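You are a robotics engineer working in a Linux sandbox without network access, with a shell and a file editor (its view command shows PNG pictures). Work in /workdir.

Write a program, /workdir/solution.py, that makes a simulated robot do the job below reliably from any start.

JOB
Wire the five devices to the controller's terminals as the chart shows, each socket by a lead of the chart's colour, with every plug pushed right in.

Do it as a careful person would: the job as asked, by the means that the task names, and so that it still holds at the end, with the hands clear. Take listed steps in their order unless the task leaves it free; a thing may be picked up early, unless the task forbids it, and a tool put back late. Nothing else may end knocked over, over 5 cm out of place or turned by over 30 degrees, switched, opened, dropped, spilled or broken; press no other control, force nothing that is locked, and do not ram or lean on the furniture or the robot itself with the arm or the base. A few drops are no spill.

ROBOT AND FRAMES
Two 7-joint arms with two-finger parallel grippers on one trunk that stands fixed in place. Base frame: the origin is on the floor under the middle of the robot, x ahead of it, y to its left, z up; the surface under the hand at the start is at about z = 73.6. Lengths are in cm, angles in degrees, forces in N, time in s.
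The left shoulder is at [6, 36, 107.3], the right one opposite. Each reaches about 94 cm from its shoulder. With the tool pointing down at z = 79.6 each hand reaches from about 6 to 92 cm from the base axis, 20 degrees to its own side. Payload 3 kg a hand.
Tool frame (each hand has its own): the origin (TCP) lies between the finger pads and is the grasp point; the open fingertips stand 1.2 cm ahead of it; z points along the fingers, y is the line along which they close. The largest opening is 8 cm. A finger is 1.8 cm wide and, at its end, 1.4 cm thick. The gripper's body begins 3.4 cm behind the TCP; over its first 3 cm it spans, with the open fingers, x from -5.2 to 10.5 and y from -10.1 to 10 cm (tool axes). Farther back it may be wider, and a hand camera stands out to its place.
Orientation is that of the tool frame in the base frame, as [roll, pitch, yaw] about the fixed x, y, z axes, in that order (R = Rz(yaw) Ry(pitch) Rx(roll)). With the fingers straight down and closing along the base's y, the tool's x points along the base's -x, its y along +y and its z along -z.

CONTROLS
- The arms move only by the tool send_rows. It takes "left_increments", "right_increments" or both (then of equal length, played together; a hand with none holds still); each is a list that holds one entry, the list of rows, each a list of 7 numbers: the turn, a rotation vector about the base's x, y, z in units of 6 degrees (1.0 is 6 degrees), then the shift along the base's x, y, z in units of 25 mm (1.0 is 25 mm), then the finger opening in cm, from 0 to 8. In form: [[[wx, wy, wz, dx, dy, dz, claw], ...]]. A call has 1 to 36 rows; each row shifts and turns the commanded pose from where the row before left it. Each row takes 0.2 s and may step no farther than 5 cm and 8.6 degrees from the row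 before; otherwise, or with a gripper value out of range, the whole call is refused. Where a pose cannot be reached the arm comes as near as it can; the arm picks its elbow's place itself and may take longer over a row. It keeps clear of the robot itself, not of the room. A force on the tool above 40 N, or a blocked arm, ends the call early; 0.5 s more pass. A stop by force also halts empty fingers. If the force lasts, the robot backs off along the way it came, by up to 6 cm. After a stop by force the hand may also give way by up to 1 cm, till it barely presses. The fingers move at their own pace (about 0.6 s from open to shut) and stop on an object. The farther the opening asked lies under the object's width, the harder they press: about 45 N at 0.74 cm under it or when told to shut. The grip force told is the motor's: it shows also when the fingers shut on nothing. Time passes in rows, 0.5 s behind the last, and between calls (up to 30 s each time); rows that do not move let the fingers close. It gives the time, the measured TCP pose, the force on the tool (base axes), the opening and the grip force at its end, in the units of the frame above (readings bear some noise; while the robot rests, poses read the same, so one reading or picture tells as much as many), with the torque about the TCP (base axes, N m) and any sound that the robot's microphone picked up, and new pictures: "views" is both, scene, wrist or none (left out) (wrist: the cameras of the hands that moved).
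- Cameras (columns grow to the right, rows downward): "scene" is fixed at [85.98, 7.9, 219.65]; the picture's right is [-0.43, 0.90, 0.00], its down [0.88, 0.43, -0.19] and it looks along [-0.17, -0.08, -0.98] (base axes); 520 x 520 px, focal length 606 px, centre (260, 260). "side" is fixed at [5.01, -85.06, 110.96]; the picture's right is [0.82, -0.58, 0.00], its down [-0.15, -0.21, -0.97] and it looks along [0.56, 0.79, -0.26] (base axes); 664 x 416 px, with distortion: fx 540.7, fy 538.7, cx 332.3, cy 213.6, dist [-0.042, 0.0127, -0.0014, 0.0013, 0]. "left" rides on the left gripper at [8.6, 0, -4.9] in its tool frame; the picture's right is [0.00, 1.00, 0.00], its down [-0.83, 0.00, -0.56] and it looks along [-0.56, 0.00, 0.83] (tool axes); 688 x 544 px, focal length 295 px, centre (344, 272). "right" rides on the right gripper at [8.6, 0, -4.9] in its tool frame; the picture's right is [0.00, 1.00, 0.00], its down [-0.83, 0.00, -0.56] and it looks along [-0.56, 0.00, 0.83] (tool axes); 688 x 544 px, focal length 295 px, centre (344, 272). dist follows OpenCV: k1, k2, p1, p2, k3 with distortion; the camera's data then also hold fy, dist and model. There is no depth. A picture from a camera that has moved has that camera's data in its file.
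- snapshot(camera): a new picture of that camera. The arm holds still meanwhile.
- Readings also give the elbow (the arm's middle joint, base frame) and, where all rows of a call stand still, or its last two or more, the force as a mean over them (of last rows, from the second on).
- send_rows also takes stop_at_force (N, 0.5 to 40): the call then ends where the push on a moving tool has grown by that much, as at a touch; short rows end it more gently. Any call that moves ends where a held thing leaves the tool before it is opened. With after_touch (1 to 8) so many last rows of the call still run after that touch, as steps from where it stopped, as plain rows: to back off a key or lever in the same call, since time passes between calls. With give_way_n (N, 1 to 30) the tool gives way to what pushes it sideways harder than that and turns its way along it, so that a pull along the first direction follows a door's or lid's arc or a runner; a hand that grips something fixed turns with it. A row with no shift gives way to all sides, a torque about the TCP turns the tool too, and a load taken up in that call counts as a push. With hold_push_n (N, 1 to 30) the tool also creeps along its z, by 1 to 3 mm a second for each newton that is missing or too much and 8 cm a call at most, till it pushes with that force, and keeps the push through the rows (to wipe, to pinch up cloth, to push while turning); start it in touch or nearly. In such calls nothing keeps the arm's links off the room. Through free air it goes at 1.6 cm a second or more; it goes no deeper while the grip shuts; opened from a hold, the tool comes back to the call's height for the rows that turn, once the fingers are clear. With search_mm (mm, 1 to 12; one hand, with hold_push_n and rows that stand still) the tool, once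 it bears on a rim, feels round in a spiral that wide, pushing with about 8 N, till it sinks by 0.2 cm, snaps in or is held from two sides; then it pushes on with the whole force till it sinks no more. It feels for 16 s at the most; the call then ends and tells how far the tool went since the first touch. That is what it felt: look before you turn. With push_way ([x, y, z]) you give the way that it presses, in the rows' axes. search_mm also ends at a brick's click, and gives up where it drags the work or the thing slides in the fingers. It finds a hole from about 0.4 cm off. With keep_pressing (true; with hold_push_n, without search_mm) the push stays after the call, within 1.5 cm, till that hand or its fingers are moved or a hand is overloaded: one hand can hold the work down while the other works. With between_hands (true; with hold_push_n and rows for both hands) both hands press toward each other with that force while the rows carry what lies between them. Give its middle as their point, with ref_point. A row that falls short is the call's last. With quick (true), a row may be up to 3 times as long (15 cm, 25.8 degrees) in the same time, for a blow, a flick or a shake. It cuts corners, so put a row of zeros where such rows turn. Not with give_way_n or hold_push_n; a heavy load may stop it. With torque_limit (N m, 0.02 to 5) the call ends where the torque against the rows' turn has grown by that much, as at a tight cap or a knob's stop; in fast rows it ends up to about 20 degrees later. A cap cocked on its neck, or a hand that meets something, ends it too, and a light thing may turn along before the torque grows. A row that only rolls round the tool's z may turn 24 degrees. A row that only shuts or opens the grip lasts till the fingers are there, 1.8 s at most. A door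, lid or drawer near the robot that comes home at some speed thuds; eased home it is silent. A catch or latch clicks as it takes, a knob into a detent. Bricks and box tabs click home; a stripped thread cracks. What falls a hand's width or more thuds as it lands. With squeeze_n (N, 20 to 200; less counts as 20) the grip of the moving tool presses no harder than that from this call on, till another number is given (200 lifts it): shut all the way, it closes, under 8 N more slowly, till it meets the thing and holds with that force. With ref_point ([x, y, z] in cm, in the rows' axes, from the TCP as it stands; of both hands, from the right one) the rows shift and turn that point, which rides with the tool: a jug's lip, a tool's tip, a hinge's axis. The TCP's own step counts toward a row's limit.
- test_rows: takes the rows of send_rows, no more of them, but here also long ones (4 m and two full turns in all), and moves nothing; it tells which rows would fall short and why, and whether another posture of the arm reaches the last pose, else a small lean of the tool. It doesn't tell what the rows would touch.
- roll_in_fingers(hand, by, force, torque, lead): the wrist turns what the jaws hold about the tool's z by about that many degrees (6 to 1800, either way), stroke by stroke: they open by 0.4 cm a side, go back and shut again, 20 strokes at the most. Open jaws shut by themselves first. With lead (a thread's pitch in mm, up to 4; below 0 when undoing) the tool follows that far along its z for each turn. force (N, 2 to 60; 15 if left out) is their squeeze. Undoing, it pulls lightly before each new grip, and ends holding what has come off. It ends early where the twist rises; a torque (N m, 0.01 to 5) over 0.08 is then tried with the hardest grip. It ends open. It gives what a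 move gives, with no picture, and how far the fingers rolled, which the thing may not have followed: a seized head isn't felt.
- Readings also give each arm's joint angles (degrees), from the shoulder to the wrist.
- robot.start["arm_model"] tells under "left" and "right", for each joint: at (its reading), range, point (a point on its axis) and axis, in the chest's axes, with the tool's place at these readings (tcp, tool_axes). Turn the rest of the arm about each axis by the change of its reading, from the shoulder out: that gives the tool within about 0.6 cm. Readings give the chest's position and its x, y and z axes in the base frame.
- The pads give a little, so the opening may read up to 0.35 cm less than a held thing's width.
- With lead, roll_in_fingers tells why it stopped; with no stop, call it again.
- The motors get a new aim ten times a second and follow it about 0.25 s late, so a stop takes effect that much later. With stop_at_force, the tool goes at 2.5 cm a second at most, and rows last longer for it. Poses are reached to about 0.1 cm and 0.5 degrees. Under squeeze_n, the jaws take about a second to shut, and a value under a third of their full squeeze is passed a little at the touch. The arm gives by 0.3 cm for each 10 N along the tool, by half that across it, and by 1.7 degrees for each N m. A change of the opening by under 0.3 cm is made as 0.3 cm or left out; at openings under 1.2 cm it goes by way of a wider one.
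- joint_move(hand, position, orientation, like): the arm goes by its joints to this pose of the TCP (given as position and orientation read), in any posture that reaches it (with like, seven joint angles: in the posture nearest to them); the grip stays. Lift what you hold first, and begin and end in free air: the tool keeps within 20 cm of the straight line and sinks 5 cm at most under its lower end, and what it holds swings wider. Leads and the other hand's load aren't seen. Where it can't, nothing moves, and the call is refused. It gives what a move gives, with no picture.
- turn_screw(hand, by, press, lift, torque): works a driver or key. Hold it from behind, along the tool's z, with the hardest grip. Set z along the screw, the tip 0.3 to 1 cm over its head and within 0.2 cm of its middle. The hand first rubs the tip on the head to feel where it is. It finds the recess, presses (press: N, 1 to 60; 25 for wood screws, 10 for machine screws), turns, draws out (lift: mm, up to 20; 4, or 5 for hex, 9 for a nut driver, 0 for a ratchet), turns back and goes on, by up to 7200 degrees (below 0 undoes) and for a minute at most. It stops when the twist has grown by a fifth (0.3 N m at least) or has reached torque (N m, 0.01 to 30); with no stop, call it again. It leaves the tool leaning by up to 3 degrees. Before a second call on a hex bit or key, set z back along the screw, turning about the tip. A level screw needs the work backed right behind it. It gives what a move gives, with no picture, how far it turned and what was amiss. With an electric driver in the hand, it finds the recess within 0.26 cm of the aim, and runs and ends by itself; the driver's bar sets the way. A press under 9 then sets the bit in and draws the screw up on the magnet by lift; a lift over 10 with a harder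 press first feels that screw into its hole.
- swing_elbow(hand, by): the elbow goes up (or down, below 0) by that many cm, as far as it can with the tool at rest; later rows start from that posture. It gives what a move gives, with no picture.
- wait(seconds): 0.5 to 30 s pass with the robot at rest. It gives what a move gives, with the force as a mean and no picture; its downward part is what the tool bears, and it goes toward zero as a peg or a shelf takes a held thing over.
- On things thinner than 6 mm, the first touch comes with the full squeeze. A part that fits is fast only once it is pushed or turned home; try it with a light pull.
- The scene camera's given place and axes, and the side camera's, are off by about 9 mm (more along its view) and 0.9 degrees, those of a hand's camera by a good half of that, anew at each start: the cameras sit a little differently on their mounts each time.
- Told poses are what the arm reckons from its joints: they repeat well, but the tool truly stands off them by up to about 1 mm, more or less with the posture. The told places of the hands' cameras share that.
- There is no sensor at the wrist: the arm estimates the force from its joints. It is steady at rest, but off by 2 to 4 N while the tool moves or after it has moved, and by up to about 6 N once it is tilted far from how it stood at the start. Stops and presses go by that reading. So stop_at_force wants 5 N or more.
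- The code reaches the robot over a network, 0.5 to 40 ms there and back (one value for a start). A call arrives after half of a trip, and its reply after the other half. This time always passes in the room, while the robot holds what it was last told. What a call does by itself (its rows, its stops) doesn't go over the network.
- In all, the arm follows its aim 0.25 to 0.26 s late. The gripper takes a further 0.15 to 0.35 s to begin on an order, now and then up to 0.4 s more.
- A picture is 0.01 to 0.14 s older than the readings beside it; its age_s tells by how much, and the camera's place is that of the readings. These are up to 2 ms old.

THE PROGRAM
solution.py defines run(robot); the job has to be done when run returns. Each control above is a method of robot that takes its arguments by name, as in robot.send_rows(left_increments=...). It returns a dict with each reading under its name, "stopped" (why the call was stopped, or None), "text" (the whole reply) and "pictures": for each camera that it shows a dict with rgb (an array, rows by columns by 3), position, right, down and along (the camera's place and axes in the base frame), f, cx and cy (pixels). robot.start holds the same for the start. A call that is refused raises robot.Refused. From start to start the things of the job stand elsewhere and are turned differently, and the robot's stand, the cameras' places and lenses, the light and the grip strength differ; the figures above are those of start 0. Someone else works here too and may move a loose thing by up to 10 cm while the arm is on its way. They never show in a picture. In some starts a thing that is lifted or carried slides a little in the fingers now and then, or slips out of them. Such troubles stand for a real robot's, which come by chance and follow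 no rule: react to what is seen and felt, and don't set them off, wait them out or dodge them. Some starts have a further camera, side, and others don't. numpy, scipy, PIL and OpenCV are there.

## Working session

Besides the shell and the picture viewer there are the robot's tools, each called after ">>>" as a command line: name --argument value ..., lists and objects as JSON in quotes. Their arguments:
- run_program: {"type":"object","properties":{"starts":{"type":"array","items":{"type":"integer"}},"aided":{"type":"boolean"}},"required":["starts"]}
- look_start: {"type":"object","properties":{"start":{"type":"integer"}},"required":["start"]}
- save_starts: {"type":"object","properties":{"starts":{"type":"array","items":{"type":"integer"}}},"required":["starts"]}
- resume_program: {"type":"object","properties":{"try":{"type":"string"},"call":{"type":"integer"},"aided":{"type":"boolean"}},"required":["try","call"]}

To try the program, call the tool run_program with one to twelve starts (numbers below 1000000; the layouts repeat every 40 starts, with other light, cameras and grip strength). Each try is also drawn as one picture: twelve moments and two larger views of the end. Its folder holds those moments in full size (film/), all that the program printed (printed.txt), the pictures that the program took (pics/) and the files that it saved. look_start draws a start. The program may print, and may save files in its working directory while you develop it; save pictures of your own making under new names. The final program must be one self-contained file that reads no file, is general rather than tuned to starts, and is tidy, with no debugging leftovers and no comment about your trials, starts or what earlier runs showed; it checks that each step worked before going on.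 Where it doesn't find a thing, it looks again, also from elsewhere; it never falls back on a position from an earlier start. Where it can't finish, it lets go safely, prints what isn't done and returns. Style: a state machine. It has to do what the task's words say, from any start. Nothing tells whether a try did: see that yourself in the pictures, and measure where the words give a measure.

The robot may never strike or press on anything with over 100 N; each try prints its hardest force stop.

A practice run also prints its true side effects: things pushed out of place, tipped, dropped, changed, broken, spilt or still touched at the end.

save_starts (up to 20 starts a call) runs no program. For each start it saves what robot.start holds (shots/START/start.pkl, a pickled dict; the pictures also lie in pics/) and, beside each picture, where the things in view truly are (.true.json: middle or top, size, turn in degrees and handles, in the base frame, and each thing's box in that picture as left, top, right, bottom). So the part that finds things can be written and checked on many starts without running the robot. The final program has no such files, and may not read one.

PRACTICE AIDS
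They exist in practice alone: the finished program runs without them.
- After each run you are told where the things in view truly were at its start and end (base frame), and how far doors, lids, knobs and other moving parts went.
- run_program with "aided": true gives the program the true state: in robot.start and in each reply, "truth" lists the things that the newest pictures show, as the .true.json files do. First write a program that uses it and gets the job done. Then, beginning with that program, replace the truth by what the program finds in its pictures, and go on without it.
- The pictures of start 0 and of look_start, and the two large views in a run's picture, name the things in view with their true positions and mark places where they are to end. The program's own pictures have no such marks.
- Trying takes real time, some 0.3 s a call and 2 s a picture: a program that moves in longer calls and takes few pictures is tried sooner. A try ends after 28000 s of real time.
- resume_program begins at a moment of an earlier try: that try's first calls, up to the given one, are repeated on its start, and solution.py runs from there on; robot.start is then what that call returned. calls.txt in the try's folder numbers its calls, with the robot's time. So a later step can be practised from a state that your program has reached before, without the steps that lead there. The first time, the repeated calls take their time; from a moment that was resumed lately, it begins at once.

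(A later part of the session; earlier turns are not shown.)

```bash
cd /workdir && sed -n 1,290p src/p5_job.py
```

```text
# ---------------------------------------------------------------- the job

class State(Enum):
    LOCATE = auto()
    SURVEY = auto()
    READ_CHART = auto()
    CHOOSE = auto()
    CLEAR = auto()
    FIND_LEAD = auto()
    FIND_END = auto()
    TUG = auto()
    GRASP = auto()
    CARRY = auto()
    ALIGN = auto()
    INSERT = auto()
    PRESS = auto()
    RELEASE = auto()
    PUSH_FROM_BEHIND = auto()
    SET_DOWN = auto()
    UNPLUG = auto()
    INSPECT = auto()
    FINISH = auto()
    DONE = auto()


def socket_name(socket):
    row, index = socket
    return f"terminal {index + 1}" if row == TERMINAL_ROW else f"device {index // 2 + 1}{'AB'[index % 2]}"


class Job:
    """The state machine: each state is a method that gives the next state."""

    def __init__(self, robot):
        self.bench = Bench()
        self.rig = Rig(robot, self.bench)
        self.seats, self.mates = {}, {}  # by socket, in the order of work
        self.seated, self.doubtful, self.tries = set(), set(), Counter()
        self.clutter, self.tried = np.zeros((0, 3)), []
        self.socket = self.grip = self.hold = self.scene = None
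        self.attempts = self.inspections = 0
        self.first_views = iter(((-18, 17, 20, -15, 15), (-19, 19, 22, -25, 12), (-22, 16, 26, 0, 12),
                                 (-16, 22, 19, -35, 15), (-12, 17, 22, -5, 15), (-20, 17, 20, -20, 15)))

    def step(self, state):
        return getattr(self, state.name.lower())()

    @property
    def hand(self):
        return self.grip.hand

    @property
    def seat(self):
        return self.seats[self.socket]

    @property
    def anchor(self):
        """The other end of the lead in work, if that is plugged in."""
        mate = self.mates[self.socket]
        return self.seats[mate] if mate in self.seated else None

    @property
    def leaning(self):
        """Whether the hand has to lean back from a plug above the socket."""
        return self.socket[0] == DEVICE_ROW and (TERMINAL_ROW, self.socket[1]) in self.seated

    def holds_plug(self):
        return abs(self.rig.width(self.hand) - 2 * PLUG_RADIUS * self.bench.scale + 0.1) < 0.2

    def view_with_both(self, x, y, z, yaw, tilt):
        """Brings the hands to mirrored poses; gives their (hand, camera) views."""
        poses = {hand: Pose([x, SIDE[hand] * y, z], SIDE[hand] * yaw, tilt) for hand in HANDS}
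        self.rig.move_both({hand: [self.rig.within_reach(hand, pose)]
                            for hand, pose in poses.items()}, settle=2)
        return [(hand, self.rig.picture(hand)) for hand in HANDS]

    def travel(self, hand, pose):
        """Takes a hand to a pose, untwisting its arm where that is safe; tells whether it got there."""
        for _ in range(2):
            arrived = self.rig.move(hand, *route(self.rig, hand, pose), settle=2)
            if not self.rig.untwist(hand) or arrived:
                break
        return arrived

    def park(self, hand):
        pose = self.rig.within_reach(hand, Pose([-10.0, 56.0 * SIDE[hand], 26.0]))
        if not self.rig.is_at(hand, pose):
            self.travel(hand, pose)

    def go(self, hand, pose):
        self.park(OTHER[hand])
        return self.travel(hand, pose)

    def look(self, hand):
        scene = Scene(self.rig.sight(hand), [self.seats[socket] for socket in self.seated])
        unseen = scene.camera.read(scene.open_view, self.clutter) < 0.5
        self.clutter = np.vstack([self.clutter[unseen], thinned(scene.points, 0.3)])
        return scene

    def locate(self):
        """Looks at the bench from one place after another, till both hands' cameras show the unit."""
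        self.rig.opening = dict.fromkeys(HANDS, WIDE_OPEN)
        self.rig.move_both({hand: [Pose([-18.0, 17.0 * SIDE[hand], 32.0], 0.0, 10.0)] for hand in HANDS})
        found = any(self.bench.locate(self.view_with_both(*pose)) for pose in self.first_views)
        return State.SURVEY if found else State.FINISH

    def survey(self):
        """Measures the sockets' places and the cameras' mounts from close by."""
        rig, bench = self.rig, self.bench
        views = [(hand, told) for hand, told, _, _ in bench.sightings]
        views += self.view_with_both(-7, 14.5, 14, 10, 20)
        views += self.view_with_both(-12, 24, 14, -40, 15)
        rig.opening = dict.fromkeys(HANDS, PICK_OPENING)
        on_tool = {hand: [] for hand in HANDS}
        for pose in ((-9, 22, 13, -90, 0), (-3, 20, 22, 0, -21)):
            for hand, told in self.view_with_both(*pose):
                place, axes = rig.reading(hand)
                on_tool[hand].append(told.placed((told.position - place) @ axes, axes.T @ told.axes))
                views.append((hand, told))
        if not bench.fit(views) or len(bench.sightings) < len(views) - 2:
            return State.LOCATE
        for hand, told in views[-2:]:
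            bench.sight_fingers(hand, on_tool[hand], rig.width(hand))
            bench.measure_grey(hand, told)
        bench.adjust()
        bench.outline_unit()
        for hand in HANDS:
            self.look(hand)
        return State.READ_CHART

    def read_chart(self):
        rig, bench = self.rig, self.bench
        rig.opening = dict.fromkeys(HANDS, WIDE_OPEN)
        for x, y, z, tilt in ((6, 14, 40, 20), (2, 15, 44, 16), (6, 17, 37, 24)):
            poses = {hand: Pose([x, SIDE[hand] * y, z], 0.0, tilt) for hand in HANDS}
            rig.move_both({hand: [rig.within_reach(hand, poses[hand])] for hand in HANDS}, settle=2)
            sights = [rig.sight(hand) for hand in HANDS]
            place = find_chart(sights)
            terminals = read_chart(sights, place, bench)
            if terminals:
                break
        else:
            return State.FINISH
        bench.solids.append(chart_stand(place))
        for device, terminal in enumerate(terminals):
            ends = (DEVICE_ROW, device), (TERMINAL_ROW, terminal)
            for socket, mate in (ends, ends[::-1]):
                middle = bench.socket(*socket) - PLUG_MIDDLE * bench.scale * INWARD
                self.seats[socket] = Plug(TERMINAL_COLOURS[terminal], bench.scale, middle, 0.0)
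                self.mates[socket] = mate
        return State.CHOOSE

    def choose(self):
        for socket, mate in self.mates.items():
            due = socket not in self.seated and (socket[0] == DEVICE_ROW or mate in self.seated)
            if (due or socket in self.doubtful) and self.tries[socket] < TRIES_PER_SOCKET:
                if socket != self.socket:
                    self.socket, self.tried = socket, []
                self.tries[socket] += 1
                if not due:
                    return State.UNPLUG
                return State.FIND_END if self.anchor else State.CLEAR
        return State.INSPECT

    def holds(self):
        """The cost of holding a plug for the socket, by each hand, lean and place on the barrel.

        A leaning hand reaches farther. A plug that can't go in as it is held has to be set down
        near the socket and taken anew.
        """
        strains = {}
        for hand, lean in itertools.product(HANDS, LEANS[-1:] if self.leaning else LEANS):
            spare = STRETCHED - self.rig.span(hand, grip_pose(self.seat.middle, 0.0, lean))
            strains[hand, lean] = (0.08 * lean + 0.1 * max(0.0, 10.0 - spare)
                                   + 0.5 * max(0.0, 3.0 - spare) + 100.0 * (spare < 0.5))
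        costs = {}
        for hand, lean, behind in itertools.product(HANDS, LEANS, BARREL_GRIPS):
            strain = strains.get((hand, lean), np.inf) - min(strains.values())
            if strain > 50.0 or self.leaning and behind < 2.0:
                cost = RELAY_COST + 0.02 * lean + 0.5 * abs(behind - 1.75)
            else:
                cost = 1.4 * math.tanh(strain) + abs(behind - (2.2 if lean > 10 else 1.75))
            costs[hand, lean, behind] = cost
        return costs

    def hands(self):
        """The hands that reach the socket."""
        return {hand for (hand, _, _), cost in self.holds().items() if cost < RELAY_COST}

    def look_down(self, y):
        hand = "left" if y > -6.0 else "right"
        self.go(hand, self.rig.within_reach(hand, viewpoint(-11.0, y)))
        return self.look(hand)

    def loose_leads(self, scene, colour):
        anchors, loops = [], []
        for socket in sorted(self.seated):
            seat, mate = self.seats[socket], self.mates[socket]
            if seat.colour == colour and mate in self.seated:
                loops.append((seat, self.seats[mate]))
            elif seat.colour == colour:
                anchors.append(seat)
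        return scene.loose_leads(colour, anchors, loops)

    def take_best(self, grips, scene):
        """Settles on the cheapest grip that is in reach; gives the state that carries it out."""
        def cost(grip):
            near = 0.9 if grip.plug else 2.0
            return grip.cost + 2.0 * sum(length(grip.pose.place - at) < near for at in self.tried)

        for grip in sorted((grip for grip in grips if grip.cost < np.inf), key=cost)[:25]:
            self.park(OTHER[grip.hand])
            if self.rig.can_reach(grip.hand, *route(self.rig, grip.hand, grip.above()), *grip.path()):
                self.grip, self.scene = grip, scene
                self.tried.append(grip.pose.place)
                return State.GRASP if grip.plug else State.TUG
        return None

    def clear(self):
        """Draws loose leads away from where the free end of the next lead will land."""
        self.scene = scene = self.look_down(self.seat.middle[1] - 7.0)
        if self.tries[self.socket] > 4:
            return State.FIND_LEAD
        coming = [seat for socket, seat in self.seats.items()
                  if socket[0] == DEVICE_ROW and socket >= self.socket]
        grips = [grip for colour in COLOURS if colour != self.seat.colour
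                 for lead in self.loose_leads(scene, colour)
                 if landing_depth(self.seat, lead.points) > 1.0
                 for grip in tugs(self.rig, scene, lead, self.clutter, HANDS, coming)]
        return self.take_best(grips, scene) or State.FIND_LEAD

    def scenes(self):
        """The view of the socket's surroundings, and then new ones of the rest of the bench."""
        yield self.scene
        for hand in HANDS if self.seat.middle[1] > 0 else HANDS[::-1]:
            for pose in (viewpoint(-9.0, 24.0 * SIDE[hand]), Pose([6.0, 32.0 * SIDE[hand], 30.0])):
                self.go(hand, self.rig.within_reach(hand, pose))
                yield self.look(hand)

    def find_lead(self):
        """Looks for a lead of the socket's colour; one that shows only in part is the last choice."""
        unclear = []
        for scene in self.scenes():
            leads = self.loose_leads(scene, self.seat.colour)
            unclear += [(scene, lead) for lead in leads if not lead.partner]
            state = self.take_any(scene, [lead for lead in leads if lead.partner])
            if state:
                return state
        for scene, lead in sorted(unclear, key=lambda each: (not each[1].plug, -len(each[1].points))):
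            state = self.take_any(scene, [lead])
            if state:
                return state
        self.tries[self.socket] += 4
        return State.CHOOSE

    def take_any(self, scene, leads):
        """Takes the plug of one of the leads, or tugs it free; a lead in the way goes first."""
        rig, grips = self.rig, []
        for lead in leads:
            ways = list(plug_grips(rig, scene, lead.plug, self.holds())) if lead.plug else []
            if self.tried or min((grip.cost for grip in ways), default=9.0) > 2.5:
                ways += tugs(rig, scene, lead, self.clutter, self.hands())
            remote = 0.4 * length(lead.points.mean(axis=0) + 13.0 * INWARD)
            grips += [replace(grip, cost=grip.cost + remote) for grip in ways]
        return self.take_best(grips, scene)

    def find_end(self):
        """Looks for the free end of the lead in work; if that can't be had, the lead is laid anew."""
        for beside in (-7.0, -16.0) if len(self.tried) < 4 else ():
            scene = self.look_down(self.anchor.middle[1] + beside)
            plug, _ = scene.pair_off(self.seat.colour, [self.anchor])[self.anchor]
            grips = plug_grips(self.rig, scene, plug, self.holds()) if plug else []
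            state = self.take_best(grips, scene)
            if state:
                return state
        self.doubtful.add(self.mates[self.socket])
        self.tried = []
        return State.CHOOSE

    def close_on(self, grip):
        """Eases the fingers down to the grip, off anything that they touch, and shuts them."""
        rig, hand = self.rig, grip.hand
        self.grip, rig.opening[hand] = grip, grip.opening
        rig.move(hand, grip.above(2.2), speed=CARRYING, settle=1)
        unloaded = rig.force(hand)[2]
        if rig.move(hand, grip.above(0.35), speed=SLOW, stop_at_force=TOUCH_FORCE):
            rig.move(hand, grip.pose, speed=0.5, stop_at_force=TOUCH_FORCE)
        if rig.reply["stopped"] or rig.force(hand)[2] > unloaded + 1.5:
```

```bash
cd /workdir && sed -n 290,560p src/p5_job.py
```

```text
        if rig.reply["stopped"] or rig.force(hand)[2] > unloaded + 1.5:
            rig.move(hand, rig.pose(hand).shifted(0.04 * UP))
        if length(rig.pose(hand).place - grip.pose.place) < 0.4:
            rig.grip(hand, 0.0)

    def let_go(self):
        rig, hand = self.rig, self.hand
        rig.grip(hand, max(PICK_OPENING, rig.opening[hand]))
        pose = rig.pose(hand)
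        rig.move(hand, pose.shifted(-HOVER * pose.axes[:, 2]), speed=8.0)
        return State.CHOOSE

    def hover(self):
        """Goes to above the chosen grip; tells whether the hand got there."""
        self.rig.opening[self.hand] = self.grip.opening
        return self.go(self.hand, self.grip.above())

    def tug(self):
        """Looks at the chosen cable from straight above, where its height can't deceive, and draws it."""
        rig, plan, place = self.rig, self.grip, self.tried.pop()
        for height in (25.0, 32.0, 41.0):
            pose = rig.within_reach(plan.hand, viewpoint(place[0], place[1], height=height))
            if hand_gap(self.bench, pose) > 3.0:
                break
        self.go(plan.hand, pose)
        scene = self.look(plan.hand)
        grips = [with_pull(rig, grip, plan.pull, 0.4 * length(spot - place))
                 for lead in self.loose_leads(scene, plan.colour)
                 for spot in thinned(lead.points, 0.7) if length(spot - place) < 5.0
                 for grip in cable_grips(rig, scene, plan.colour, spot, [plan.hand])]
        if not self.take_best(grips, scene):
            self.tried.append(place)
            return State.CHOOSE
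        if length(self.grip.pose.place - place) > 1.0:
            self.tried.append(place)
        if not self.hover():
            return State.CHOOSE
        self.close_on(self.grip)
        if rig.opening[self.hand] == 0.0:
            rig.move(self.hand, *self.grip.onward(), speed=SLOW, stop_at_force=TOUCH_FORCE)
        return self.let_go()

    def grasp(self):
        """Looks at the chosen plug from close by and takes it, if it is still there."""
        rig, plan = self.rig, self.grip
        if not self.hover():
            return State.CHOOSE
        scene = Scene(rig.sight(self.hand), [self.seats[socket] for socket in self.seated])
        sights = [self.scene.sight, scene.sight]
        plug, _ = fit_plug(sights, plan.plug, PROPPED_SPREAD)
        if plug.middle[2] < PLUG_RADIUS + 0.18:
            plug, _ = fit_plug(sights[1:], plan.plug, LYING_SPREAD)
        grips = [grip for grip in plug_grips(rig, scene, plug, self.holds())
                 if grip.hand == plan.hand and abs(grip.pose.yaw - plan.pose.yaw) < 45.0]
        if not grips or min(sight.agreement(plug)[0] for sight in sights) < 0.75:
            return State.CHOOSE
        self.close_on(min(grips, key=lambda grip: grip.cost))
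        return State.CARRY if self.take_hold(plug) else self.let_go()

    def take_hold(self, plug):
        """Notes how the plug sits in the shut fingers; tells whether they have it."""
        self.hold = Hold(self.rig.pose(self.hand), plug)
        self.hold.offset[1] = self.hold.skew = 0.0
        self.attempts = 0
        return self.holds_plug()

    def sits_well(self):
        """Whether the plug can go into its socket as it is held."""
        least_lean, most_behind = (9.0, -0.15) if self.leaning else (-10.0, 0.6)
        return (self.hand in self.hands() and least_lean < self.hold.lean < 27.0
                and self.hold.offset[0] < most_behind)

    def short_of_home(self, distance):
        """The pose that has the held plug so far from being right in."""
        return self.hold.pose_for(self.seat).shifted(-distance * INWARD)

    def stand_off(self):
        return self.short_of_home(PIN_LENGTH + STAND_OFF[self.socket[0]])

    def shortfall(self):
        return (self.short_of_home(0.0).place - self.rig.pose(self.hand).place) @ INWARD

    def carry(self):
        rig, hand, goal = self.rig, self.hand, self.stand_off()
        path = (looping_path if self.anchor else laying_path)(rig, hand, goal)
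        above = rig.move(hand, *(rig.within_reach(hand, pose, 3.0) for pose in path), speed=CARRYING)
        if not self.holds_plug():
            return self.let_go()
        if not above and not self.attempts and rig.untwist(hand):
            self.attempts += 1
            return State.CARRY
        arrived = above and self.sits_well() and rig.move(hand, goal, speed=6.0, settle=2)
        return State.ALIGN if arrived else State.SET_DOWN

    def see_hold(self):
        """Measures how the plug sits in the fingers; tells whether it shows there."""
        sight, pose = self.rig.sight(self.hand), self.rig.pose(self.hand)
        if self.socket[0] == TERMINAL_ROW:
            sight.ignore_ring(self.socket)
        guess, pivot = self.hold.plug_at(pose), PLUG_MIDDLE - self.hold.offset[0]
        plug, misfit = fit_plug([sight], guess, HELD_SPREAD, pivot)
        slipped, slipped_misfit = fit_plug([sight], guess, SLIPPED_SPREAD, pivot)
        doubt = 15.0 * (slipped.pitch < guess.pitch)  # a highlight on its front looks like a dip
        if slipped_misfit + doubt < 0.6 * misfit:
            plug = slipped
        self.hold = Hold(pose, plug)
        return sight.agreement(plug)[0] > 0.75

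    def align(self):
        if not self.holds_plug():
            return self.let_go()
        if self.attempts >= 3 or not (self.see_hold() and self.sits_well()):
            return State.SET_DOWN
        for distance in (0.8, 0.25):
            self.rig.move(self.hand, self.short_of_home(PIN_LENGTH + distance), speed=SLOW, settle=1)
        return State.INSERT

    def back_off(self):
        for distance, speed in ((0.0, SLOW), (2.0, 6.0), (0.0, 6.0)):
            self.rig.move(self.hand, self.stand_off().shifted(-distance * INWARD), speed=speed, settle=1)
        return State.ALIGN

    def slide(self, gap, most):
        """Works the held plug along its socket, wiggling it and giving way sideways, till this gap
        is left or it stalls at the force `most`. Tells whether the socket guided it all the way.
        """
        rig, hand = self.rig, self.hand
        line, way = rig.pose(hand), np.sign(self.shortfall() - gap)
        stalls, guided = 0, True
        while guided and stalls < 5 and way * (self.shortfall() - gap) > 0.05:
            before, force = self.shortfall(), rig.force(hand)
            pose, aim = rig.pose(hand), rig.commanded(hand)
            step = 0.7 * force / STIFFNESS + 0.5 * (line.place - pose.place)
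            step[0] = way * min(0.75 * (most + way * force[0]) / STIFFNESS,
                                abs(before - gap) + 0.05, 0.3)
            goal = Pose(aim.place + step, aim.yaw + 0.5 * (line.yaw - pose.yaw),
                        aim.tilt + 0.5 * (line.tilt - pose.tilt))
            wiggle = [goal.shifted(0.2 * heading(90, angle)) for angle in range(0, 360, 60)]
            guided = rig.move(hand, *wiggle, goal, speed=1.5, tolerance=1.5)
            guided &= length((rig.pose(hand).place - line.place)[1:]) < 0.4
            if way * (before - self.shortfall()) < 0.04:
                stalls += 3 if "snap" in rig.sounds else 1
        rig.move(hand, rig.pose(hand))
        return guided

    def insert(self):
        """Brings the pin into the socket, feeling for the hole if it meets the rim."""
        rig, hand = self.rig, self.hand
        self.attempts += 1
        rig.sounds.discard("snap")
        rig.move(hand, self.short_of_home(ENTERED), speed=1.0, stop_at_force=TOUCH_FORCE)
        if self.shortfall() > ENTERED + 0.4:
            rig.stay(hand, 2, hold_push_n=12.0, search_mm=4, push_way=self.bench.axes[:, 0].tolist())
            if not rig.reply["stopped"] and "snap" not in rig.sounds:
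                return self.back_off()
        guided = self.shortfall() < ENTERED + 0.1 or self.slide(ENTERED, ENTERING_FORCE)
        entered = guided and self.shortfall() < ENTERED + 0.3
        return State.PRESS if entered or "snap" in rig.sounds else self.back_off()

    def press(self):
        """Pushes the plug home by the grip that the hand has; it snaps shortly before it is there."""
        self.slide(min(self.shortfall(), 0.0) - 0.3, PUSH_FORCE)
        return State.RELEASE if "snap" in self.rig.sounds else State.PUSH_FROM_BEHIND

    def gap_seen(self, sight, socket):
        """How far the socket's plug is seen to stand out; infinite if none shows in line with it."""
        if socket[0] == TERMINAL_ROW:
            sight.ignore_ring(socket)
        seat = self.seats[socket]
        plug, _ = fit_plug([sight], seat, SEATED_SPREAD)
        return (seat.middle - plug.middle) @ INWARD if sight.shows(plug) else np.inf

    def release(self):
        """Lets go of the plug and looks whether it is right in."""
        self.let_go()
        if self.gap_seen(self.rig.sight(self.hand), self.socket) > RIGHT_IN:
            return State.PUSH_FROM_BEHIND
        self.seated.add(self.socket)
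        return State.CHOOSE

    def push_from_behind(self):
        """Shuts the fingers loosely round the plug's neck and pushes on the barrel's rear."""
        rig, hand = self.rig, self.hand
        plug = self.seat.drawn_back(0.5 if "snap" in rig.sounds else ENTERED + 0.5)
        pose = grip_pose(plug.point(NECK_GRIP), 0.0, np.clip(self.hold.lean, 0.0, 10.0))
        rig.grip(hand, PICK_OPENING)
        if rig.move(hand, pose.shifted([0.0, -self.hold.offset[1], 0.0]), speed=SLOW, settle=1):
            rig.grip(hand, NECK_OPENING)
            self.hold = Hold(rig.pose(hand), plug)
            self.slide(-0.9, PUSH_FORCE)
        self.let_go()
        self.seated.add(self.socket)
        if "snap" not in rig.sounds and self.gap_seen(rig.sight(hand), self.socket) > RIGHT_IN:
            self.doubtful.add(self.socket)
        return State.CHOOSE

    def set_down(self):
        """Lays the held plug on the bench, to be taken anew."""
        rig, hand = self.rig, self.hand
        goal = Pose([-12.0, self.seat.middle[1] - 9.0, 0.0], -55.0)
        if self.anchor:
            goal = Pose(landing_place(self.anchor), TAIL_YAW)
        path = rig.pose(hand).at_height(14.0), goal.at_height(14.0), goal.at_height(4.5)
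        rig.move(hand, *(rig.within_reach(hand, pose, 3.0) for pose in path), speed=CARRYING)
        rig.move(hand, rig.pose(hand).at_height(2.4), speed=SLOW, stop_at_force=TOUCH_FORCE)
        return self.let_go()

    def unplug(self):
        """Draws the plug out of the socket, to plug it in anew."""
        rig, holds = self.rig, self.holds()
        hand, lean, behind = min(holds, key=holds.get)
        pose = grip_pose(self.seat.point(behind), 0.0, lean)
        self.grip = Grip(0.0, hand, pose, PICK_OPENING, self.seat.colour, self.seat)
        if not self.hover():
            return State.CHOOSE
        gap = self.gap_seen(rig.sight(hand), self.socket)
        standing = gap if gap < PIN_LENGTH else 0.0
        self.close_on(replace(self.grip, pose=pose.shifted(-standing * INWARD)))
        rig.sounds.discard("snap")
        if self.take_hold(self.seat.drawn_back(standing)):
            self.slide(PIN_LENGTH, PUSH_FORCE)
        out = self.holds_plug() and self.shortfall() > ENTERED + 0.5
        if out or gap > PIN_LENGTH and rig.width(hand) < NECK_OPENING:
            self.seated.discard(self.socket)
            self.doubtful.discard(self.socket)
        if not out:
            return self.let_go()
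        clear = self.stand_off().shifted(-2.0 * INWARD)
        onward = self.stand_off() if self.anchor else clear.at_height(HANGING_HEIGHT - 10.0)
        if not rig.move(hand, clear, onward, speed=SLOW, stop_at_force=ENTERING_FORCE):
            return State.SET_DOWN
        return State.ALIGN if self.anchor else State.CARRY

    def inspect(self):
        """Looks at all the plugs, and gives what isn't done a few more tries."""
        rig, gaps = self.rig, dict.fromkeys(self.seated, np.inf)
        rig.opening = dict.fromkeys(HANDS, WIDE_OPEN)
        for hand, (x, y) in itertools.product(HANDS, ((-6.0, 4.0), (-10.0, 11.0))):
            self.go(hand, rig.within_reach(hand, viewpoint(x, y * SIDE[hand], 0.0, 25.0)))
            sight = rig.sight(hand)
            gaps = {socket: min(gap, self.gap_seen(sight, socket)) for socket, gap in gaps.items()}
        self.doubtful = {socket for socket, gap in gaps.items() if gap > STANDING_OUT
                         and (gap < np.inf or "pop" in rig.sounds or socket in self.doubtful)}
        self.inspections += 1
        if not self.not_done() or self.inspections > 2:
            return State.FINISH
        self.tries = Counter(dict.fromkeys(self.seats, TRIES_PER_SOCKET // 2))
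        return State.CHOOSE

    def not_done(self):
        return [socket for socket in self.seats if socket not in self.seated - self.doubtful]

    def finish(self):
        if not self.seats:
            print("Nothing is wired: the sockets or the chart could not be made out.")
            return State.DONE
        self.rig.opening = dict.fromkeys(HANDS, WIDE_OPEN)
        for hand in HANDS:
            self.park(hand)
        if self.not_done():
            print("Not plugged right in:", ", ".join(map(socket_name, self.not_done())))
        else:
            print("All ten leads are plugged in as the chart shows.")
        return State.DONE


def run(robot):
    job, state = Job(robot), State.LOCATE
    while state is not State.DONE:
        state = job.step(state)
```

```bash
cd /workdir && cat src/p3_leads.py
```

```text
# ---------------------------------------------------------------- plugs and cables

@dataclass(eq=False)
class Plug:
    """A plug, placed by the middle of its barrel; its pin points along yaw and pitch."""
    colour: int
    scale: float
    middle: np.ndarray
    yaw: float
    pitch: float = 0.0

    def point(self, behind):
        """The point on the axis that lies so many nominal cm behind the barrel's front."""
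        along = self.scale * (PLUG_MIDDLE - np.asarray(behind))
        return self.middle + np.multiply.outer(along, heading(self.yaw, self.pitch))

    def moved(self, change, pivot):
        """The plug shifted ahead, left and up, and turned about a point so far behind its front."""
        yaw, pitch = self.yaw + change[3], self.pitch + change[4]
        arm = facing(yaw, pitch) @ (change[:3] + self.scale * (pivot - PLUG_MIDDLE) * INWARD)
        return replace(self, middle=self.point(pivot) + arm, yaw=yaw, pitch=pitch)

    def drawn_back(self, distance):
        return replace(self, middle=self.middle - distance * heading(self.yaw, self.pitch))

    def footprint(self):
        """Points all round the plug, pin and neck included."""
        behind = np.arange(-PIN_LENGTH, PLUG_END, 0.2)
        radii = self.scale * np.interp(behind, *np.vstack([[-0.01, 0.2], BARREL, NECK[1]]).T)
        return np.vstack([self.point(behind) + np.outer(radii, heading(self.yaw + side))
                          for side in (90, -90)])

    def hulls(self, camera):
        """The outlines of barrel and neck in a picture."""
        angles = np.arange(16) * math.pi / 8
        circle = np.column_stack([np.cos(angles), np.sin(angles)])
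        circle = self.scale * circle @ facing(self.yaw, self.pitch)[:, 1:].T
        for part in (BARREL, NECK):
            rings = self.point(part[:, 0])[:, None] + part[:, 1, None, None] * circle
            pixels = camera.project(rings).reshape(-1, 2)
            yield pixels[cv2.convexHull(pixels.astype(np.float32), returnPoints=False)[:, 0]]

    def outside(self, camera, pixels):
        """How many pixels each of `pixels` lies outside the plug's outline."""
        distances = []
        for hull in self.hulls(camera):
            edges = np.roll(hull, -1, axis=0) - hull
            normals = edges[:, ::-1] * (1, -1) / np.maximum(length(edges), 1e-9)[:, None]
            distances.append((pixels @ normals.T - np.sum(normals * hull, axis=1)).max(axis=1))
        return np.min(distances, axis=0)


@dataclass(eq=False)
class Lead:
    """What shows of a loose lead; `plug` is the end to take first, where `course` begins."""
    colour: int
    points: np.ndarray
    plug: Plug = None
    partner: Plug = None
    course: np.ndarray = None


def footprints(plugs):
    return np.reshape([plug.footprint() for plug in plugs if plug], (-1, 3))


def curl(course):
    """How far a cable turns to the left about its middle."""
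    turns = wrap(np.diff(bearing(np.diff(course, axis=0))))
    quarter = len(turns) // 4
    return turns[quarter:-quarter].sum()


def landing_place(seat):
    """Where a lead's free end is laid when its first plug goes to this seat."""
    return TAIL_PLACE + (0.0, seat.middle[1], 0.0)


class Sight:
    """A hand camera's picture, sorted into the leads' colours."""

    def __init__(self, bench, hand, told, fingertips):
        self.bench, self.camera = bench, bench.camera(hand, told)
        self.cover = colour_cover(told.rgb, bench.grey[hand])
        self.coloured = self.cover.max(axis=0)
        self.finger_row = int(self.camera.project(fingertips)[1]) - 3
        bright = told.rgb[..., :2].min(axis=2) > np.clip(1.8 * bench.grey[hand].mean(), 170, 225)
        self.glare = cv2.blur(bright.astype(np.float32), (41, 41))
        self.pixels = np.stack(np.indices(self.coloured.shape)[::-1], axis=-1)

    def ignore_ring(self, socket):
        ring = self.bench.socket(*socket) + [1.1 * heading(90, angle) for angle in range(0, 360, 15)]
        cv2.fillConvexPoly(self.coloured, self.camera.project(ring).round().astype(np.int32), 2.0)

    def around(self, plug):
        """The pixels on and about a plug that no other colour hides, and their cover."""
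        corners = np.vstack(list(plug.hulls(self.camera)))
        margin = 0.35 * self.camera.focal / max(self.camera.depth(plug.middle), 5.0) + 1
        left, top = np.maximum(corners.min(axis=0) - margin, 0).astype(int)
        right, bottom = np.maximum(corners.max(axis=0) + margin + 1, 0).astype(int)
        pixels = self.pixels[top:bottom, left:right].reshape(-1, 2)
        own = self.cover[plug.colour, top:bottom, left:right].ravel()
        hidden = self.coloured[top:bottom, left:right].ravel() > own + 0.2
        front, end = self.camera.project(plug.point([0.0, PLUG_END]))
        keep = ~hidden & ((pixels - end) @ (front - end) > 0)
        keep &= plug.outside(self.camera, pixels) < margin
        return pixels[keep], own[keep]

    def agreement(self, plug):
        """The shares of the plug's outline that its colour fills, and that it spills over."""
        pixels, own = self.around(plug)
        outside = plug.outside(self.camera, pixels)
        inner, outer = own[outside < -0.7], own[outside > 1.2]
        barrel = next(plug.hulls(self.camera)).astype(np.float32)
        area = max(len(inner), 0.55 * cv2.contourArea(barrel), 1.0)
        return inner.sum() / area, outer.sum() / max(len(outer), 1)

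    def shows(self, plug):
        filled, spilt = self.agreement(plug)
        return filled > 0.85 and spilt < 0.45


def fit_plug(sights, guess, spread, pivot=PLUG_MIDDLE):
    """The plug within `spread` of the guess that fits the pictures best, and its misfit."""
    plug, change = guess, np.zeros(6)
    for softness in (2.0, 0.6) if spread[3] else (3.0, 1.5, 0.7, 0.7):
        patches = [(sight.camera, *sight.around(plug)) for sight in sights]

        def errors(values):
            moved, growth = guess.moved(values * spread, pivot), values[5] * spread[5]
            return np.concatenate([values] + [
                expit((growth - moved.outside(camera, pixels)) / softness) - own
                for camera, pixels, own in patches])

        fit = least_squares(errors, change, ftol=1e-3, max_nfev=15)
        change = fit.x
        plug = guess.moved(change * spread, pivot)
    return plug, fit.cost


class Scene:
    """What a sight shows of the leads that lie on the bench."""

    def __init__(self, sight, seated):
        self.sight, self.camera, self.bench = sight, sight.camera, sight.bench
        self.ground = self.camera.at_height(sight.pixels, 0.4)
        near = length(self.ground - self.camera.position) < 2.0 * self.camera.position[2]
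        open_view = ((inside_edge(self.ground) > 0) & near).astype(np.uint8)
        open_view[sight.finger_row:] = 0
        hulls = [self.camera.project(solid.corners) for solid in self.bench.solids]
        for hull in hulls + [hull for plug in seated for hull in plug.hulls(self.camera)]:
            cv2.fillConvexPoly(open_view, cv2.convexHull(hull.round().astype(np.int32)), 0)
        self.open_view = open_view.astype(np.float32)
        self.plugs = [plug for colour in COLOURS for plug in self.find_plugs(colour)]
        self.cables, self.cable_colours = self.cable_points()
        self.points = np.vstack([self.cables, footprints(self.plugs)])

    def rough_plugs(self, colour):
        """Places and yaws at which the colour has about a plug's shape, the likeliest first."""
        cover = self.sight.cover[colour]
        solid = cv2.morphologyEx(cover, cv2.MORPH_CLOSE, np.ones((2, 2))) * self.open_view > 0.5
        radius = cv2.distanceTransform(solid.astype(np.uint8), cv2.DIST_L2, 5)
        thick = radius * self.camera.depth(self.ground) / self.camera.focal > 0.42
        spots = self.camera.at_height(self.sight.pixels[thick], PLUG_RADIUS * self.bench.scale)
        spots = thinned(spots, 0.2)[:1500]
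        along = np.linspace(-1.2, 1.2, 5)
        template = ((0.4, along, (-0.35, 0.0, 0.35)), (0.15, (-2.7, -2.3, -1.9), [0.0]),
                    (-0.15, (2.2, 2.6), (-0.2, 0.2)), (-0.2, along, (-1.0, 1.0)),
                    (-0.1, (-2.7, -2.3), (-0.7, 0.7)))
        yaws = np.arange(-180.0, 180.0, 7.5)
        scores = 0.0
        for weight, ahead, left in template:
            offsets = [self.bench.scale * lattice(ahead, left, [0.0]) @ facing(y).T for y in yaws]
            scores += weight * self.camera.read(cover, spots[:, None, None] + offsets).mean(axis=2)
        best = scores.max(axis=1)
        return [(spots[k], yaws[scores[k].argmax()]) for k in np.argsort(-best) if best[k] > 0.3]

    def find_plugs(self, colour):
        plugs, tried = [], []
        for spot, yaw in self.rough_plugs(colour):
            if any(length(other.point([0.6, 1.6, 2.6]) - spot).min() < 0.85 for other in tried):
                continue
            guesses = [Plug(colour, self.bench.scale, spot, yaw + flip) for flip in (0.0, 180.0)]
            plug = max((fit_plug([self.sight], guess, LYING_SPREAD)[0] for guess in guesses),
                       key=lambda each: np.subtract(*self.sight.agreement(each)))
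            tried += [guesses[0], plug]
            if self.sight.shows(plug) and all(length(p.middle - plug.middle) > 0.8 for p in plugs):
                plugs.append(plug)
        return plugs

    def cable_points(self):
        """Bench points under all that is coloured and isn't one of the plugs, and their colours."""
        plugs = np.zeros(self.open_view.shape, np.uint8)
        for hull in (hull for plug in self.plugs for hull in plug.hulls(self.camera)):
            cv2.fillConvexPoly(plugs, hull.round().astype(np.int32), 1)
        cables = self.sight.coloured * self.open_view * (1 - cv2.dilate(plugs, np.ones((5, 5))))
        cables = ndimage.binary_opening(cables > 0.5, np.ones((2, 2)))
        points = thinned(self.camera.at_height(self.sight.pixels[cables], CABLE_RADIUS), 0.1)
        return points, np.argmax([self.camera.read(each, points) for each in self.sight.cover], axis=0)

    def hidden_share(self, plug, behind):
        """How much of the plug's top is covered by other colours, at these places along it."""
        others = np.delete(self.sight.cover, plug.colour, axis=0).max(axis=0)
        return self.camera.read(others, plug.point(behind)).mean()

    def cable_start(self, plug):
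        """Where the plug's cable seems to begin, on the bench, and its bearing there."""
        pixels = self.camera.project(plug.point([PLUG_END - 1.0, PLUG_END]))
        before, start = self.camera.at_height(pixels, CABLE_RADIUS)
        return start, bearing(start - before)

    def trace(self, plug, ends):
        """Follows a plug's cable by a beam search.

        Gives (cost, course) of the best way to each of the plugs in `ends` that was reached,
        and under None that of the best way of a cable's length that ends anywhere. Plugs
        that lie side by side are taken to be joined, at a high cost, even if that can't be seen.
        """
        step, unseen = 0.5, 0.2
        turns = np.array([-34.0, -18.0, -7.0, 0.0, 7.0, 18.0, 34.0])
        bare = 1 - np.maximum(self.sight.cover[plug.colour], 0.7 * self.sight.coloured)
        bare[self.camera.rgb[..., :2].min(axis=2) > 235] *= 0.4
        tolls = cv2.GaussianBlur(bare, (0, 0), 0.8) - unseen
        overhanging = (inside_edge(self.ground) < 0) & (tolls < 0) & (cv2.blur(bare, (15, 15)) > 0.4)
        tolls *= np.maximum(self.open_view, overhanging)
        start, way = self.cable_start(plug)
        courses, ways, costs = start[None, None], np.array([way]), np.zeros(1)
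        goals = [(end, *self.cable_start(end)) for end in ends if end is not plug]
        full = round(CABLE_LENGTH / step)
        found = {}
        for end, place, other in goals:
            if length(place - start) < 12.0 and abs(wrap(other - way)) < 60.0:
                bend = (start + place + 0.47 * CABLE_LENGTH * (heading(way) + heading(other))) / 2
                found[end] = 12.0, np.vstack([np.linspace(start, bend, full // 2, endpoint=False),
                                              np.linspace(bend, place, full // 2)])
        for count in range(1, round(1.3 * full)):
            parents = np.repeat(np.arange(len(ways)), len(turns))
            ways = np.add.outer(ways, turns).ravel()
            angles = np.radians(ways)
            heads = courses[parents, -1] + step * np.column_stack(
                [np.cos(angles), np.sin(angles), 0 * angles])
            costs = np.add.outer(costs, (turns / 45) ** 2).ravel()
            costs += unseen + self.camera.read(tolls, heads)
            order = np.argsort(costs)
            cells = (np.round(heads[:, :2] / 0.25) @ (1e3, 1e6) + np.round(wrap(ways) / 15))[order]
            keep = order[np.sort(np.unique(cells, return_index=True)[1])[:700]]
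            courses = np.concatenate([courses[parents[keep]], heads[keep, None]], axis=1)
            heads, ways, costs = heads[keep], ways[keep], costs[keep]
            if count == full:
                found[None] = costs[0], courses[0]
            for end, place, way in goals if count > 0.6 * full else []:
                arrived = np.flatnonzero((length(heads - place) < 0.5) & (abs(wrap(ways - way)) > 120))
                if len(arrived):
                    cost = costs[arrived[0]] + 0.5 * max(0, abs(count - full) - 0.12 * full)
                    if cost < found.get(end, (np.inf,))[0]:
                        found[end] = cost, courses[arrived[0]]
        return found

    def pair_off(self, colour, anchors):
        """Pairs off the ends of one colour: its lying plugs and the seated `anchors`.

        Gives for each end its partner, or None, and the course of its cable.
        """
        lying = [plug for plug in self.plugs if plug.colour == colour]
        traces = {end: self.trace(end, lying if end in anchors else lying + anchors)
                  for end in anchors + lying}

        def link(one, other):
            there = traces[one].get(other, (np.inf, None))
            back = traces.get(other, {}).get(one, (np.inf, None))
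            return there if there[0] <= back[0] else (back[0], back[1][::-1])

        def pairings(ends):
            if not ends:
                yield 0.0, {}
                return
            for other in [None] + ends[1:]:
                cost = link(ends[0], other)[0] if other else min(link(ends[0], None)[0], 8.0) + 2.0
                if other and ends[0] in anchors:
                    cost += 0.6 * max(0.0, length(other.middle - landing_place(ends[0])) - 5.0)
                for more, pairs in pairings([end for end in ends[1:] if end is not other]):
                    yield cost + more, {**pairs, ends[0]: other, other: ends[0]}

        pairs = min(pairings(list(traces)), key=lambda each: each[0])[1]
        return {end: (pairs[end], link(end, pairs[end])[1]) for end in traces}

    def loose_leads(self, colour, anchors, loops):
        """The loose leads of a colour.

        Of those that are plugged in, `anchors` holds the single plugs and `loops` the pairs.
        """
        rest = np.vstack([self.cables[self.cable_colours == colour],
                          footprints(plug for plug in self.plugs if plug.colour == colour)])
        leads = []
        for plug, (partner, course) in self.pair_off(colour, anchors).items():
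            outline = np.vstack([course, footprints([plug, partner])])
            if plug in anchors or partner in anchors:
                rest = rest[distance_to(outline, rest) > 1.0]
            elif (curl(course) > 0.0 if partner else
                  curl(course) > 90.0 and self.clear_of(loops, course).mean() > 0.1):
                points = rest[distance_to(outline, rest) < 0.7]
                leads += [Lead(colour, points, plug, partner, course)] if len(points) else []
        for lead in leads:
            rest = rest[distance_to(lead.points, rest) > 1.5]
        rest = thinned(rest[self.clear_of(loops, rest)], 0.3)
        if len(rest) > 1:
            groups = fclusterdata(rest, 2.5, "distance")
            leads += [Lead(colour, rest[groups == group])
                      for group, count in Counter(groups).items() if count > 25]
        return leads

    def clear_of(self, loops, points):
        """Whether no cable that hangs between these pairs of plugs could show at the points."""
        pixels = self.camera.project(points)
        rays = np.array([self.camera.at_height(pixels, height) for height in (0, 3, 6, 9)])
        ends = np.reshape([[plug.point(PLUG_END) for plug in pair] for pair in loops], (-1, 2, 3))
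        spans = length(rays[:, :, None, None] - ends).sum(axis=3)
        return (spans > CABLE_LENGTH - 0.5).all(axis=(0, 2))
```

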